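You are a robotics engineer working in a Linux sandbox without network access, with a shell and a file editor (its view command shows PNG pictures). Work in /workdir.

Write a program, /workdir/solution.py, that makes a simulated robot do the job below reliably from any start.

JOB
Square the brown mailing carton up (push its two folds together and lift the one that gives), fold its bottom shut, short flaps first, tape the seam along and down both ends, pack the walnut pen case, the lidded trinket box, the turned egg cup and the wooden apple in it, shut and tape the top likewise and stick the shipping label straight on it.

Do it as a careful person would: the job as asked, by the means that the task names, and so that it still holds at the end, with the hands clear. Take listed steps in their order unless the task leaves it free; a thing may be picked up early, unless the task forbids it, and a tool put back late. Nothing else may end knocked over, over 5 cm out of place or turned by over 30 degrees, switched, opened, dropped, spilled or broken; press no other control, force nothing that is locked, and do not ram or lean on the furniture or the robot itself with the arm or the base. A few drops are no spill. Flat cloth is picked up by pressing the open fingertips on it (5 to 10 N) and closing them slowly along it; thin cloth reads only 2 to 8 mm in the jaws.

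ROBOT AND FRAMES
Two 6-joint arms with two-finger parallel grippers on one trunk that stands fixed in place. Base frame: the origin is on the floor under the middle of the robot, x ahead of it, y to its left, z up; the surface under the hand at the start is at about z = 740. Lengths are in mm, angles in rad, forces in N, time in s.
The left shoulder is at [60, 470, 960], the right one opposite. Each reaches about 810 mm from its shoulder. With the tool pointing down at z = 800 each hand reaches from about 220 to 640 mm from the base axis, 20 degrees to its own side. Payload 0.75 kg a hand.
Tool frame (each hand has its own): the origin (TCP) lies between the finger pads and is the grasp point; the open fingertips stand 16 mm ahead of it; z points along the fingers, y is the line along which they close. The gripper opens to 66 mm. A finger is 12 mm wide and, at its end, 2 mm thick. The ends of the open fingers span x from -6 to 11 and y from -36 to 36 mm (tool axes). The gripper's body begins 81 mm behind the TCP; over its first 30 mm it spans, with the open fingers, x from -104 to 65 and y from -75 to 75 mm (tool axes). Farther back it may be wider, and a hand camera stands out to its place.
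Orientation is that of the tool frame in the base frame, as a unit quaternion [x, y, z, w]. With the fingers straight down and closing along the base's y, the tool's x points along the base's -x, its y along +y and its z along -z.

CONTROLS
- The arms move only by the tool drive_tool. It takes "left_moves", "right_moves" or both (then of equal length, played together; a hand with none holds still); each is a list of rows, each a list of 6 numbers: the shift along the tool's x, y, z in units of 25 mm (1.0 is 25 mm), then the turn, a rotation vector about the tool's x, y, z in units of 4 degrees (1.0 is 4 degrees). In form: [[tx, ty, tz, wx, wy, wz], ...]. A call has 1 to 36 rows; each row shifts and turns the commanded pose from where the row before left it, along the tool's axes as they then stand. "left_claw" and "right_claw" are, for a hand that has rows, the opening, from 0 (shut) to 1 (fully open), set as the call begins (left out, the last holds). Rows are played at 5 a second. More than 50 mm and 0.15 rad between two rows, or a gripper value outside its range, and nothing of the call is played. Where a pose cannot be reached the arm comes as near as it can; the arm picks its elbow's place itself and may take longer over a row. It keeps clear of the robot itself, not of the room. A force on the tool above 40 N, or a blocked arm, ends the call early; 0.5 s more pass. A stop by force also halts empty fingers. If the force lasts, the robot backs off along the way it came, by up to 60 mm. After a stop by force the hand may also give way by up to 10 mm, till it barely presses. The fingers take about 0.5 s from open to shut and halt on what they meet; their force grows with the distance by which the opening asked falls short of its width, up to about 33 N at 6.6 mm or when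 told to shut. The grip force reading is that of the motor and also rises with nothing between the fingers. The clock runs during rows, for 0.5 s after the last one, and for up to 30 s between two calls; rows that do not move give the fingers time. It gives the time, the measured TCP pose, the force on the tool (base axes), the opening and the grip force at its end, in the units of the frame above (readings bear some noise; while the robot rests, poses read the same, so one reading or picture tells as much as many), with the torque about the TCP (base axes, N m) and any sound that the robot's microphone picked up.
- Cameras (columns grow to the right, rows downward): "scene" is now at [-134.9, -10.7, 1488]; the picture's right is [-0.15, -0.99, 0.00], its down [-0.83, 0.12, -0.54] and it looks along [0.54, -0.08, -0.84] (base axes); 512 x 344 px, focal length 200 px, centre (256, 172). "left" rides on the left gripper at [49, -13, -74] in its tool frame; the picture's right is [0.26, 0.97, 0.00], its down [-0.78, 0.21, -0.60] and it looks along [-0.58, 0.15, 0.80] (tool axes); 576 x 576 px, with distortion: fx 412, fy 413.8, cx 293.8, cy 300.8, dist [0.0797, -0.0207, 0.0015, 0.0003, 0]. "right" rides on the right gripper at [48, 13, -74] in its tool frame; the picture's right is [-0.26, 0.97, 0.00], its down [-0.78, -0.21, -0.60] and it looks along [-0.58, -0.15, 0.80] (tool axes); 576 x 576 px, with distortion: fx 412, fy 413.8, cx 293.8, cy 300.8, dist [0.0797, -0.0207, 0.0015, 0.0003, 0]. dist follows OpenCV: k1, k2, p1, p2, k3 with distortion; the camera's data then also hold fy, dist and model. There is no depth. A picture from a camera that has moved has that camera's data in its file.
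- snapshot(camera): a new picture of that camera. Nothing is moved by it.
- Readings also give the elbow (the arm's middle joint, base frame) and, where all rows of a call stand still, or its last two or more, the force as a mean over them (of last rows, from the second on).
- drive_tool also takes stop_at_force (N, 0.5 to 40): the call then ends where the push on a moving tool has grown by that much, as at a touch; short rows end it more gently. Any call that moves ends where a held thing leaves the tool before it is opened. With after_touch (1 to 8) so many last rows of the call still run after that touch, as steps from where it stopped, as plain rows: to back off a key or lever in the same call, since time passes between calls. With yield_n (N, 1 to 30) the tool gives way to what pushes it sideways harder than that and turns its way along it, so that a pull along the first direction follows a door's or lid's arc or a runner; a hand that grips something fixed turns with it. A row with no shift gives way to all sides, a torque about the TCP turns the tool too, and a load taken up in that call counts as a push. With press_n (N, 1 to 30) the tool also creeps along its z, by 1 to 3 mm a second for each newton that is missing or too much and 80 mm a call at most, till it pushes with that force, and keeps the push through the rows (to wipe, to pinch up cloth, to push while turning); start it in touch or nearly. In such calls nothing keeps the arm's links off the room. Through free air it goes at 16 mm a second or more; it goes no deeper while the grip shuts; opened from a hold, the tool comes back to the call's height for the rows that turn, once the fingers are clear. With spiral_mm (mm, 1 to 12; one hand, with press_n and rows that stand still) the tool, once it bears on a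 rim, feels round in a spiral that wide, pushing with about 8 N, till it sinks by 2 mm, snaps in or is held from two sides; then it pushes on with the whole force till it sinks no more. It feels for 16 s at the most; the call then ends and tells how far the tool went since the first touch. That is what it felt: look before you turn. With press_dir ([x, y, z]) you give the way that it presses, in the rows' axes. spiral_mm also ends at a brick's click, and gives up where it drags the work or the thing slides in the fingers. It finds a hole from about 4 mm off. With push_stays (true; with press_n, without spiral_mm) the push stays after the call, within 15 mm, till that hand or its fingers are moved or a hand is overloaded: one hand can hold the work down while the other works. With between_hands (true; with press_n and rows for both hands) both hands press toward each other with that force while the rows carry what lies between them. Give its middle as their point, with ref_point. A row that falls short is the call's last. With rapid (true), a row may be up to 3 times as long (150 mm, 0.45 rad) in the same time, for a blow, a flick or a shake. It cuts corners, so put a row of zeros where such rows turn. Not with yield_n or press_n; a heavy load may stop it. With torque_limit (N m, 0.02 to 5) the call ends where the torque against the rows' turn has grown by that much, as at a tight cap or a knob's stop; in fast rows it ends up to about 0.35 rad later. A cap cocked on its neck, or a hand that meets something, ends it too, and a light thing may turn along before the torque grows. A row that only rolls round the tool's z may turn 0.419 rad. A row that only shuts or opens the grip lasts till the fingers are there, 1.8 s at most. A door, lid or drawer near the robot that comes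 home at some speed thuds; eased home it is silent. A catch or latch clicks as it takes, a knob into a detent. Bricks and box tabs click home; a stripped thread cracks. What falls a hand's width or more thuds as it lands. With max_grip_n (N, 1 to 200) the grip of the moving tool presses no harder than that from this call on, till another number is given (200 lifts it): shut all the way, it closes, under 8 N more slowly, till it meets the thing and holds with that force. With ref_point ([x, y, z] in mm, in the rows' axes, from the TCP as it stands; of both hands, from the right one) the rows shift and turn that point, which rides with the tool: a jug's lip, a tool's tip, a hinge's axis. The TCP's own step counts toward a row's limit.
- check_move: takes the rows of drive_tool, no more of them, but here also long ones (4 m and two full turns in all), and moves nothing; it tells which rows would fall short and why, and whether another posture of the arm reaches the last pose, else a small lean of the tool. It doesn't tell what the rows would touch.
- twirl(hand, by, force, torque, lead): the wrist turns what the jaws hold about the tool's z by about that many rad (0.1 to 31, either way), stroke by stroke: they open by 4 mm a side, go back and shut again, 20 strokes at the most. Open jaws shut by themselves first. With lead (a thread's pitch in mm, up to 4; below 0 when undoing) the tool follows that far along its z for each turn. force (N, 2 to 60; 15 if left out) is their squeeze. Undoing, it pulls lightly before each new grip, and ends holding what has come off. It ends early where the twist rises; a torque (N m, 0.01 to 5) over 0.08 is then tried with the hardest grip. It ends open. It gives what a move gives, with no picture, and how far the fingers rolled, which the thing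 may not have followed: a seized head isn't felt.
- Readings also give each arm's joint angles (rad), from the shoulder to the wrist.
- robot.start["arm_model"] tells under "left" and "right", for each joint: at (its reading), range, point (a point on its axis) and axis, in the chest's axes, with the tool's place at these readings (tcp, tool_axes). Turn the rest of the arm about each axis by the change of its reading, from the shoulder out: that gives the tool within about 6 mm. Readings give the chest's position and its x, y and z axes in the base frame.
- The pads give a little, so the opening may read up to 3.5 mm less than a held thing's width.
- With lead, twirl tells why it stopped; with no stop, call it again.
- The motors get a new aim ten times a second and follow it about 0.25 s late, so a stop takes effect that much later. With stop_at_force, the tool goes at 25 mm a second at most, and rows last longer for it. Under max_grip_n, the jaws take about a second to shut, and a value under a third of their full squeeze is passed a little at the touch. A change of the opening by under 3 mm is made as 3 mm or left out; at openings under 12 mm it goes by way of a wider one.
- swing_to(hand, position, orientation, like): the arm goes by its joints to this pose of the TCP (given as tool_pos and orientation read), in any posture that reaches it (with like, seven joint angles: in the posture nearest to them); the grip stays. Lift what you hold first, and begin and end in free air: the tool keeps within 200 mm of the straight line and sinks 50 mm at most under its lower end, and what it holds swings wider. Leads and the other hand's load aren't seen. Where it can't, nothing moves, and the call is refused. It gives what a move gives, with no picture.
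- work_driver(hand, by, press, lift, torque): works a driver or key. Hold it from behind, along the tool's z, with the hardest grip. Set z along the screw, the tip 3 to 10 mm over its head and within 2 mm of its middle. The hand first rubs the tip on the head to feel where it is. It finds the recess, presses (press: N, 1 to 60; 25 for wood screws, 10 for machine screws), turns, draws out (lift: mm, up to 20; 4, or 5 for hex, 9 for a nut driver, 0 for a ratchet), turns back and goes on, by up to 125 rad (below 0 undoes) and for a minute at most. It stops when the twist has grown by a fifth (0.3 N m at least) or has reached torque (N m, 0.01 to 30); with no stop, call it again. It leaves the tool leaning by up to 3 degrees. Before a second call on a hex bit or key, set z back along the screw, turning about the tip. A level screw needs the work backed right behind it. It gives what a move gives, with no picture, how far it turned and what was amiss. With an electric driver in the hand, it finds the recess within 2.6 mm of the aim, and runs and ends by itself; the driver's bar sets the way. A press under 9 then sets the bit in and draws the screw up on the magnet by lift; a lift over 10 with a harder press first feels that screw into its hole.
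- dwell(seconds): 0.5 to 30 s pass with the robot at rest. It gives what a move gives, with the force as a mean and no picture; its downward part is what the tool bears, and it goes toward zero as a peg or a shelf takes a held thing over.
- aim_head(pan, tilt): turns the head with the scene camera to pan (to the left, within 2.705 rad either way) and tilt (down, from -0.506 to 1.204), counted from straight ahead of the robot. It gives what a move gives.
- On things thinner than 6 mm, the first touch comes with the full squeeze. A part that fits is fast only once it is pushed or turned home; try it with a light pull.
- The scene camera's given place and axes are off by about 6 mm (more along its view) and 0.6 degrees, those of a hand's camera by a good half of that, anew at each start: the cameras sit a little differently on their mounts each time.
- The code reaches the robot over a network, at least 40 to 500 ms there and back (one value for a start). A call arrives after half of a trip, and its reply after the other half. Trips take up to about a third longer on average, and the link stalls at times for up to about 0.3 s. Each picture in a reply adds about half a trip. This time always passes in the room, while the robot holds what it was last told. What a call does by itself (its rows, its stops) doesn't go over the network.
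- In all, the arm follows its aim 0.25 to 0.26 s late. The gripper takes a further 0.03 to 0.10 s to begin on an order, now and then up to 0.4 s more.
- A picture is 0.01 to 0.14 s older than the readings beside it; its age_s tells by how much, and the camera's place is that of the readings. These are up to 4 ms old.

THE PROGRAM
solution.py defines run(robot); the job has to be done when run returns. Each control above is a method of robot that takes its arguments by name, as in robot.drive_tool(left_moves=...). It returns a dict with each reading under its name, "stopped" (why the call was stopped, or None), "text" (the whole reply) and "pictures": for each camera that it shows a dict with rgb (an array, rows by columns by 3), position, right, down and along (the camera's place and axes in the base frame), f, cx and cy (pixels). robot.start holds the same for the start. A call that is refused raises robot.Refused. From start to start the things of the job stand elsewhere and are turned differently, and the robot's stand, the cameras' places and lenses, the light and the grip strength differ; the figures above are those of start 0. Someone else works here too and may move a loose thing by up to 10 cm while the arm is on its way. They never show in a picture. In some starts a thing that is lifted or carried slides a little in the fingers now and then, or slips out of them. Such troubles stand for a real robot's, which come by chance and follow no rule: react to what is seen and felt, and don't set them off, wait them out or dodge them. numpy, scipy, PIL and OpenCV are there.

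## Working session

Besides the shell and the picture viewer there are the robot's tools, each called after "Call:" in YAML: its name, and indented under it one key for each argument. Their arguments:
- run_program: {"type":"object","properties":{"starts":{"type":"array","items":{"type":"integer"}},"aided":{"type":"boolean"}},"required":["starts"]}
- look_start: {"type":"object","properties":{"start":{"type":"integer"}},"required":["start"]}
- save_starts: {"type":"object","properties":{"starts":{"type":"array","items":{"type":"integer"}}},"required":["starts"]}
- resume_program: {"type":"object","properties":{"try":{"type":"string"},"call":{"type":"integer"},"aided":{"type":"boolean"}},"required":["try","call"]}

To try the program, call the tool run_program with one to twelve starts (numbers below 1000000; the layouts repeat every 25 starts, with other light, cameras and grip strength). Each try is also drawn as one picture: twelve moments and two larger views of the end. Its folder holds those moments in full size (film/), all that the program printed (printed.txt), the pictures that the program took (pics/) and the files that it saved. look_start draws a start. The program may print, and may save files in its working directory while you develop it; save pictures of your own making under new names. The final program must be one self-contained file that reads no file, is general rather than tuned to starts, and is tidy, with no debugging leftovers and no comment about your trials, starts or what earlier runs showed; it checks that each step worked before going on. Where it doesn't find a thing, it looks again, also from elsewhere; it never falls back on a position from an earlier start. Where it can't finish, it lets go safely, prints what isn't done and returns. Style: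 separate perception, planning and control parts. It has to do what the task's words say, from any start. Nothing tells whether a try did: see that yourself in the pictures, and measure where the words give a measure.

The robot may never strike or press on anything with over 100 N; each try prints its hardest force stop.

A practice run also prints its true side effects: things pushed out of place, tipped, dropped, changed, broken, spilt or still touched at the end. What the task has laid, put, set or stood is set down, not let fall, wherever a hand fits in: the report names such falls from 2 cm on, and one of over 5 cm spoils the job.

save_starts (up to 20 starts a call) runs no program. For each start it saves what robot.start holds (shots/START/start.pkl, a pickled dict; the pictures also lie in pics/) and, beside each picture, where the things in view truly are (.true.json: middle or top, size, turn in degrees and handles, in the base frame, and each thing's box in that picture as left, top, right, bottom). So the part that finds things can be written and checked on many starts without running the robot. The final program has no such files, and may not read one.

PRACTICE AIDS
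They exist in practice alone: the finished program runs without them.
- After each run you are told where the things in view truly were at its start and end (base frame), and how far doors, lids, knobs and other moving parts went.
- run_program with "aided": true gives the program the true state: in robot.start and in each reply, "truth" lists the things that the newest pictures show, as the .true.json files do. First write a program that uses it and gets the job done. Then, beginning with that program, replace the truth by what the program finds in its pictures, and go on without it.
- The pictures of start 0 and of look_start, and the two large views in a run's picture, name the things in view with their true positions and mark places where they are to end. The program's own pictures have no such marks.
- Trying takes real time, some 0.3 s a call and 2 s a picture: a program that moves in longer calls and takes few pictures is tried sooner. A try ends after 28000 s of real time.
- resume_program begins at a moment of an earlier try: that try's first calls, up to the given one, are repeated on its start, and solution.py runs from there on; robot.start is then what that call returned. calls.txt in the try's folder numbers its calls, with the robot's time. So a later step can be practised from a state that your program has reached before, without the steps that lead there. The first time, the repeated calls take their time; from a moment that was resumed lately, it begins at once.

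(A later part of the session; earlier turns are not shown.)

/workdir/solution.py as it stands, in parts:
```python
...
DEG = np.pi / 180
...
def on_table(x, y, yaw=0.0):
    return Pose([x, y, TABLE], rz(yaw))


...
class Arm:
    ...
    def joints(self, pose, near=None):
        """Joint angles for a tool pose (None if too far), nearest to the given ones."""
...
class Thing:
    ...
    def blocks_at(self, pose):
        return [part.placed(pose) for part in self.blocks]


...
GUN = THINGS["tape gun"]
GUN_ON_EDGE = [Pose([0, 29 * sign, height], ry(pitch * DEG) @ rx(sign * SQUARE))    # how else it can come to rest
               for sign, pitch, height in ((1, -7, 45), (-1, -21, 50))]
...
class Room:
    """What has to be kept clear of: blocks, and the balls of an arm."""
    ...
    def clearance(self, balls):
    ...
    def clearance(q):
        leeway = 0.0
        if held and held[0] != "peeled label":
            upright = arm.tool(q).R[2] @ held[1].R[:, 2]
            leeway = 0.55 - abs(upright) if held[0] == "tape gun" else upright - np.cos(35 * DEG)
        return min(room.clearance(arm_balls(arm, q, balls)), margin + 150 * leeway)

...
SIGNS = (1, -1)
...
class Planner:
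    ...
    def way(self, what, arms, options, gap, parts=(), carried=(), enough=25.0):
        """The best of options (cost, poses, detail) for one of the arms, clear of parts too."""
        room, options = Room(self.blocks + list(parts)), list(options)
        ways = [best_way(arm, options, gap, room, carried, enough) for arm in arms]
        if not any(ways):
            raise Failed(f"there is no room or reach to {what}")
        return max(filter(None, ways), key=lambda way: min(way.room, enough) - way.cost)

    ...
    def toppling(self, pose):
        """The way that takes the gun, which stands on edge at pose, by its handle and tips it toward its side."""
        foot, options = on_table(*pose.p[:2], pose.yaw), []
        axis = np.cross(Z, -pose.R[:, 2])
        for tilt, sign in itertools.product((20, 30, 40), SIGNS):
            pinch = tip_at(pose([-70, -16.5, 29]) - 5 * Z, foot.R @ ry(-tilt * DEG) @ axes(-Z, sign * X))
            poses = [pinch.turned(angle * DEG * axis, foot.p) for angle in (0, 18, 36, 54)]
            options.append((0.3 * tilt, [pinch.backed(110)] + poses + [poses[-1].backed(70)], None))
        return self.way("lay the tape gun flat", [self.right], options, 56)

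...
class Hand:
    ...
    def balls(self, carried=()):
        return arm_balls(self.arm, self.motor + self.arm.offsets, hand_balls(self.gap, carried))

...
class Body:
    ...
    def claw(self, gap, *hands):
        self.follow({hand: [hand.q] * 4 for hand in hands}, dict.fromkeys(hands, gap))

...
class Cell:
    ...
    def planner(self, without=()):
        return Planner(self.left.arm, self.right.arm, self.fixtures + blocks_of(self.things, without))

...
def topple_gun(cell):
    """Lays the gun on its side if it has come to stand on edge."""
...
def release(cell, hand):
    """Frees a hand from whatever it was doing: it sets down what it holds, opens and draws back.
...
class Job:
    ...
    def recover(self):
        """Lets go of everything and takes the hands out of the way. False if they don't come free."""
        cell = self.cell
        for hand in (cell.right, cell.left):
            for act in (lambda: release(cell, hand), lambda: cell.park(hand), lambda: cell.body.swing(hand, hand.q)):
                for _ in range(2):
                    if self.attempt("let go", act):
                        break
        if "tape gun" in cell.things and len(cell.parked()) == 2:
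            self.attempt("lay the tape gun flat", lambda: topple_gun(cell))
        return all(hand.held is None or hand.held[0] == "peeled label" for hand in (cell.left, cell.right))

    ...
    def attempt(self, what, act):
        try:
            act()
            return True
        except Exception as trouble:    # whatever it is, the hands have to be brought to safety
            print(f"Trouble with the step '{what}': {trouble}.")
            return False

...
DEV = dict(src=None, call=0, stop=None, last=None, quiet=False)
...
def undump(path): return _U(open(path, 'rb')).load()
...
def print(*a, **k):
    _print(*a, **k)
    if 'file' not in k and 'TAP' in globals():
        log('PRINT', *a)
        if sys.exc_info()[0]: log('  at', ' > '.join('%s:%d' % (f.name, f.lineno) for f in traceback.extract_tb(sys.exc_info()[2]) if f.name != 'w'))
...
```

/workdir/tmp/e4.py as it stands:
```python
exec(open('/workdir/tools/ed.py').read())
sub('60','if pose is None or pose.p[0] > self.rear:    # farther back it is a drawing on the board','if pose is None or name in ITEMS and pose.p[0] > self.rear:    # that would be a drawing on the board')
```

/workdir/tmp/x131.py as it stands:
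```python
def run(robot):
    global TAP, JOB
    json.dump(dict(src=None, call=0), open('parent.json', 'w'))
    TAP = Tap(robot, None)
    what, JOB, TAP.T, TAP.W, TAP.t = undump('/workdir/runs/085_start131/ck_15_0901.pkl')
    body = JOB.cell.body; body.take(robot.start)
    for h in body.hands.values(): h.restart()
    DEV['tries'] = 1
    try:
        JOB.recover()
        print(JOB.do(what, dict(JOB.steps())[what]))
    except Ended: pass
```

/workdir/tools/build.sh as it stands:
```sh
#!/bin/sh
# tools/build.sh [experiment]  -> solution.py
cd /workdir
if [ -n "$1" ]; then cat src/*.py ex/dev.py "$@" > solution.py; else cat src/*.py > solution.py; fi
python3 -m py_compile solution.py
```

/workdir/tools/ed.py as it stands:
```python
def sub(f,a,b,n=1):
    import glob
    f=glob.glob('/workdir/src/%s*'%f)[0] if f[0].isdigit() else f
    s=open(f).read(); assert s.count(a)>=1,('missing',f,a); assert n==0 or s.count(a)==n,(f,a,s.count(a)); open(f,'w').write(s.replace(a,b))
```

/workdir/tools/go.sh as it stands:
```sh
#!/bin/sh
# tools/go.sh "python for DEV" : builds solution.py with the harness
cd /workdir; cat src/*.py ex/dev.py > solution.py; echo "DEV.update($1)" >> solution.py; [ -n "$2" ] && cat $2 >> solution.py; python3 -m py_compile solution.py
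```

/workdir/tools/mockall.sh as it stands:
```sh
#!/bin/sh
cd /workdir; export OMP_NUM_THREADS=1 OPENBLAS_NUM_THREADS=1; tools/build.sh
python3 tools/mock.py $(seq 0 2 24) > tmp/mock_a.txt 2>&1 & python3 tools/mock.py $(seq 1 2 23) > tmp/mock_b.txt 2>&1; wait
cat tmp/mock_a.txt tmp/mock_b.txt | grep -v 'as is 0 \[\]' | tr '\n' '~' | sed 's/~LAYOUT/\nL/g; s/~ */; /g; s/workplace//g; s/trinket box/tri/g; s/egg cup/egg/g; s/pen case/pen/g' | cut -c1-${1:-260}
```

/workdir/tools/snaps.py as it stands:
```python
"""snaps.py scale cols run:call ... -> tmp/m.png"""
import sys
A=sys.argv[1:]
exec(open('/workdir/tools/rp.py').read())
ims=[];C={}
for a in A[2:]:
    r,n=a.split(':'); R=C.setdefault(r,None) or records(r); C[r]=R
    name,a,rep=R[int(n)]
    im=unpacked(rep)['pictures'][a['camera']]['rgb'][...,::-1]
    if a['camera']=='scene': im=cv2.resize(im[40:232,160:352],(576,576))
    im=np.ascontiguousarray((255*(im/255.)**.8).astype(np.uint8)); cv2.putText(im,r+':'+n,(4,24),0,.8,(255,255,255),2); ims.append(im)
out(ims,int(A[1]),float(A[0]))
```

View /workdir/runs/089_start131/film.png

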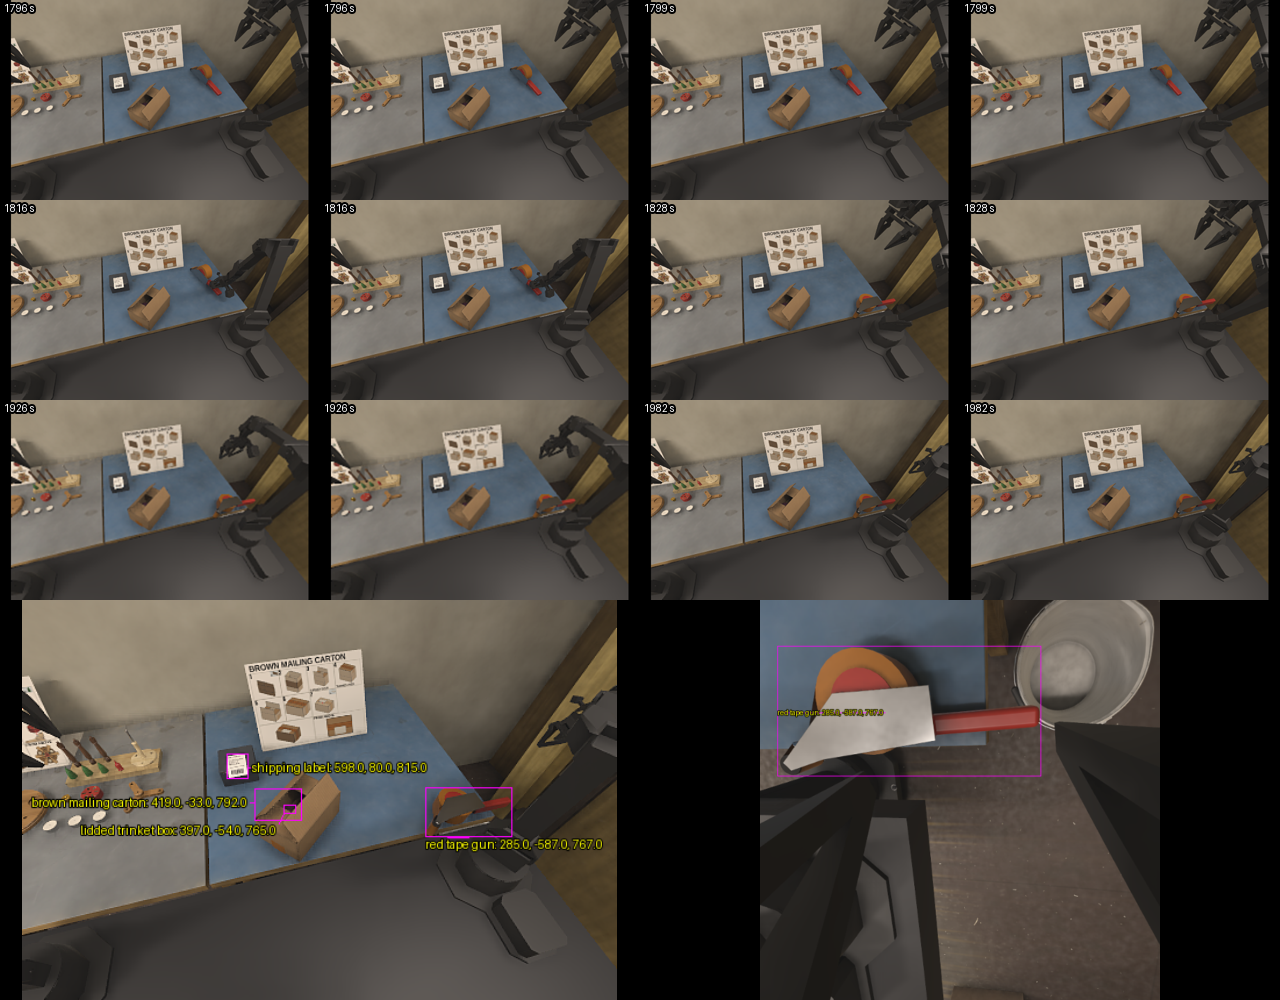

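```bash
cd /workdir && sed -n 128,172p src/42_routes.py; grep -n "def spare" -A10 src/20_arm.py; grep -n "claw(0\|claw(.*0, " src/6*.py
```

```text
            mate = min(opposite, key=lambda way: length([way[-1], q]))
            if free(q, mate[-1]):
                found.append(shortened((tree[-1] + mate[::-1])[::1 if attempt % 2 else -1]))
        if len(found) >= 5 or found and attempt > 600:
            return min(found, key=length)
    raise Failed(f"the {arm.name} arm finds no clear way to {np.round(arm.tool(goal).p)}")


class Way:
    """Poses that an arm's tool is to pass with the fingers gap apart. start holds the joint
    angles for the first one; the wrist is bent backward only if need be, or if that is asked for.
    room is the least distance (mm) on the way from an obstacle, from the end of the arm's reach,
    or between the gripper's body and the table."""

    def __init__(self, arm, poses, gap, balls, room, cost=0.0, detail=None, backward=False):
        self.arm, self.poses, self.gap, self.cost, self.detail = arm, poses, gap, cost, detail
        self.start, self.room, self.balls, chosen = None, -1000.0, [], None
        first = arm.joints(poses[0])
        for penalty in () if first is None else (0,) if backward else (0, 12):
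            path = [other_wrist(first) if penalty or backward else first]
            while len(path) < len(poses) and path[-1] is not None:
                path.append(arm.joints(poses[len(path)], path[-1]))
            if path[-1] is None:
                return
            if len(path) < 2 or np.abs(np.diff(path, axis=0)).max() < 1.3:
                spare = min(200 * min(min(arm.spare(q), abs(q[4]) - 0.15) for q in path), 60)
                if min(spare, 25) - penalty > min(self.room, 25):
                    chosen, self.start, self.room = path, path[0], spare
            if self.room > 13:
                break
        if self.room > 0:
            self.balls = [arm_balls(arm, q, balls) for q in chosen]
            body = np.concatenate([each[FINGERS:FINGERS + len(BODY_BALLS)] for each in self.balls])
            self.room = min(self.room, room.clearance(np.concatenate(self.balls)),
                            np.min(body[:, 2] - body[:, 3]) - TABLE)

    def __getitem__(self, index):
        return self.poses[index]

    @property
    def merit(self):
        """A measure by which to compare ways; those with the wrist bent backward lose a little."""
        return min(self.room, 15) - self.cost - 4 * (self.start[4] < 0)


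81:    def spare(self, q):
82-        """How far the joints are from their limits and from the stretched arm."""
83-        if q is None:
84-            return -1.0
85-        motor = q - self.offsets
86-        return min(np.min(motor - JOINT_RANGE[:, 0]), np.min(JOINT_RANGE[:, 1] - motor),
87-                   (motor[2] - 0.35) / 2)
88-
89-    def torques(self, q, force, point):
90-        """Joint torques (N m) that go with a force at a point."""
91-        _, points, directions = self.chain(q)
src/62_handling.py:8:    cell.body.claw(0, hand)
src/62_handling.py:108:        body.claw(0, hand)
src/62_handling.py:130:        body.claw(max(hand.gap, 24) if hand.gap > 0.5 else 0, hand)
src/64_carton.py:118:    body.claw(0, hand)
src/64_carton.py:180:    body.claw(0, *ways)
src/64_carton.py:185:    body.claw(30, *ways)
src/64_carton.py:216:    body.claw(0, left)
src/66_taping.py:194:    body.claw(0, hand)
```

```bash
cd /workdir && cat > tmp/t.py <<'E'
exec(open('tools/ed.py').read())
sub('42','abs(q[4]) - 0.15) for q in path), 60)','q[4] * np.sign(path[0][4]) - 0.15) for q in path), 60)')
sub('62','body.claw(max(hand.gap, 24) if hand.gap > 0.5 else 0, hand)','body.claw(max(hand.gap + 8, 24) if hand.gap > 0.5 else 0, hand)')
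sub('70','''            self.attempt("lay the tape gun flat", lambda: topple_gun(cell))
''','''            if not self.attempt("lay the tape gun flat", lambda: topple_gun(cell)):
                self.attempt("let go", lambda: release(cell, cell.right))
''')
sub('46','''for tilt, sign in itertools.product((20, 30, 40), SIGNS):
            pinch''','''for tilt, sign in itertools.product((10, 20, 30, 40, 50), SIGNS):
            pinch''')
sub('46','for angle in (0, 18, 36, 54)]','for angle in range(0, 55, 9)]')
E
python3 tmp/t.py; tools/go.sh "tries=5" tmp/x131.py; cat > tmp/t.py <<'E'
src=open('/workdir/solution.py').read(); exec(src)
DEV['quiet']=True
class F: n=0
TAP=F()
what,JOB,*_=undump('/workdir/runs/085_start131/ck_15_0901.pkl')
cell=JOB.cell
for x,y,yaw in ((529,-533,10),(480,-500,0),(450,-450,-20),(520,-420,20),(420,-520,30)):
  for rest in GUN_ON_EDGE:
    st=on_table(x,y,yaw*DEG)@rest
    try: way=cell.planner(['tape gun']).toppling(st)
    except Failed as e: print(e); continue
    q=way.start; qs=[]
    for p in way.poses: q=way.arm.joints(p,q); qs.append(q)
    print(x,y,yaw,'room',round(way.room),way.cost,np.round([q[4] for q in qs],2).tolist(), Room(GUN.blocks_at(st)[1:]).clearance(np.concatenate(way.balls[:2])).round(1))
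E
python3 tmp/t.py
```

```text
529 -533 10 room 26 3.0 [0.82, 0.53, 0.46, 0.47, 0.56, 0.69, 0.84, 0.99, 1.1] 28.7
529 -533 10 room 36 3.0 [0.87, 0.56, 0.7, 0.86, 1.03, 1.2, 1.36, 1.53, 1.71] 43.8
480 -500 0 room 26 3.0 [0.74, 0.39, 0.42, 0.53, 0.67, 0.82, 0.98, 1.13, 1.28] 28.7
480 -500 0 room 38 3.0 [0.81, 0.45, 0.53, 0.66, 0.81, 0.97, 1.13, 1.28, 1.44] 41.0
450 -450 -20 room 26 3.0 [0.76, 0.39, 0.56, 0.75, 0.93, 1.11, 1.28, 1.44, 1.63] 28.7
450 -450 -20 room 38 3.0 [0.84, 0.45, 0.35, 0.36, 0.48, 0.64, 0.81, 0.98, 1.09] 41.0
520 -420 20 room 26 3.0 [0.8, 0.49, 0.45, 0.49, 0.59, 0.73, 0.88, 1.04, 1.15] 28.7
520 -420 20 room 36 3.0 [0.85, 0.53, 0.65, 0.81, 0.97, 1.13, 1.29, 1.45, 1.62] 43.8
there is no room or reach to lay the tape gun flat
420 -520 30 room 36 3.0 [0.88, 0.48, 0.69, 0.89, 1.09, 1.27, 1.45, 1.63, 1.85] 43.8
```

Call:
resume_program:
  try: "085_start131"
  call: 1009
  aided: true

```text
start 131: the program ran to its end; ended at 2043 s after 137 calls; force stops 0; side effects: none; picture: runs/090_start131/film.png
truly, at the start (base frame, mm): brown mailing carton middle [405.0, -150.0, 742.0], turned -90.0 degrees; walnut pen case middle [634.0, -157.0, 753.0], turned -132.0 degrees; brown mailing carton inside top [360.0, -150.0, 813.0], turned -90.0 degrees; lidded trinket box middle [290.0, 33.0, 761.0], turned 28.0 degrees; turned egg cup middle [325.0, 128.0, 761.0], turned 39.0 degrees; wooden apple middle [458.0, 154.0, 760.0], turned 101.0 degrees; shipping label middle [598.0, 80.0, 815.0], turned -90.0 degrees; brown mailing carton left wall middle [405.0, -115.0, 748.0], turned to 2.0 degrees (shut 90.0, open 0.0); brown mailing carton front bottom flap middle [319.0, -150.0, 742.0], turned to 0.0 degrees (shut 90.0, open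 0.0); brown mailing carton left bottom flap middle [323.0, -115.0, 748.0], turned to 0.0 degrees (shut 90.0, open 0.0); brown mailing carton back wall middle [405.0, -290.0, 751.0], turned to 178.0 degrees (shut 90.0, open 0.0); brown mailing carton back bottom flap middle [319.0, -290.0, 751.0], turned to 0.0 degrees (shut 90.0, open 0.0); brown mailing carton front top flap middle [491.0, -150.0, 742.0], turned to 0.0 degrees (shut 90.0, open 0.0); brown mailing carton left top flap middle [487.0, -115.0, 748.0], turned to 0.0 degrees (shut 90.0, open 0.0); brown mailing carton back top flap middle [491.0, -290.0, 751.0], turned to 0.0 degrees (shut 90.0, open 0.0); label feeder middle [631.0, 80.0, 777.0], turned -90.0 degrees
truly, at the end (base frame, mm): brown mailing carton middle [420.0, -35.0, 792.0], turned -48.0 degrees; turned egg cup middle [386.0, -114.0, 794.0], turned -41.0 degrees; shipping label middle [598.0, 80.0, 815.0], turned -90.0 degrees; red tape gun middle [586.0, -400.0, 767.0], turned -39.0 degrees; brown mailing carton right wall middle [438.0, -163.0, 792.0], turned to 89.3 degrees (shut 90.0, open 0.0)
truly, parts that move: brown mailing carton left wall turns from 90 (shut) to 0 (open) degrees: 2 at the start, 2 to 89.3 on the way, 89.3 at the end; brown mailing carton front bottom flap turns from 90 (shut) to 0 (open) degrees: 0 at the start, 0 to 0 on the way, 0 at the end; brown mailing carton left bottom flap turns from 90 (shut) to 0 (open) degrees: 0 at the start, 0 to 0 on the way, 0 at the end; brown mailing carton back wall turns from 90 (shut) to 0 (open) degrees: 178 at the start, 90.7 to 178 on the way, 90.7 at the end; brown mailing carton back bottom flap turns from 90 (shut) to 0 (open) degrees: 0 at the start, 0 to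 0 on the way, 0 at the end; brown mailing carton front top flap turns from 90 (shut) to 0 (open) degrees: 0 at the start, 0 to 90.3 on the way, 90.3 at the end; brown mailing carton left top flap turns from 90 (shut) to 0 (open) degrees: 0 at the start, 0 to 90 on the way, 89.9 at the end; brown mailing carton back top flap turns from 90 (shut) to 0 (open) degrees: 0 at the start, 0 to 90.3 on the way, 90.2 at the end
failed at call 0
Trouble with the step 'tape the top': a move was stopped (stopped in row 5 (right hand): the held thing left the tool; the commanded pose is now the measured one).
failed at call 137
```

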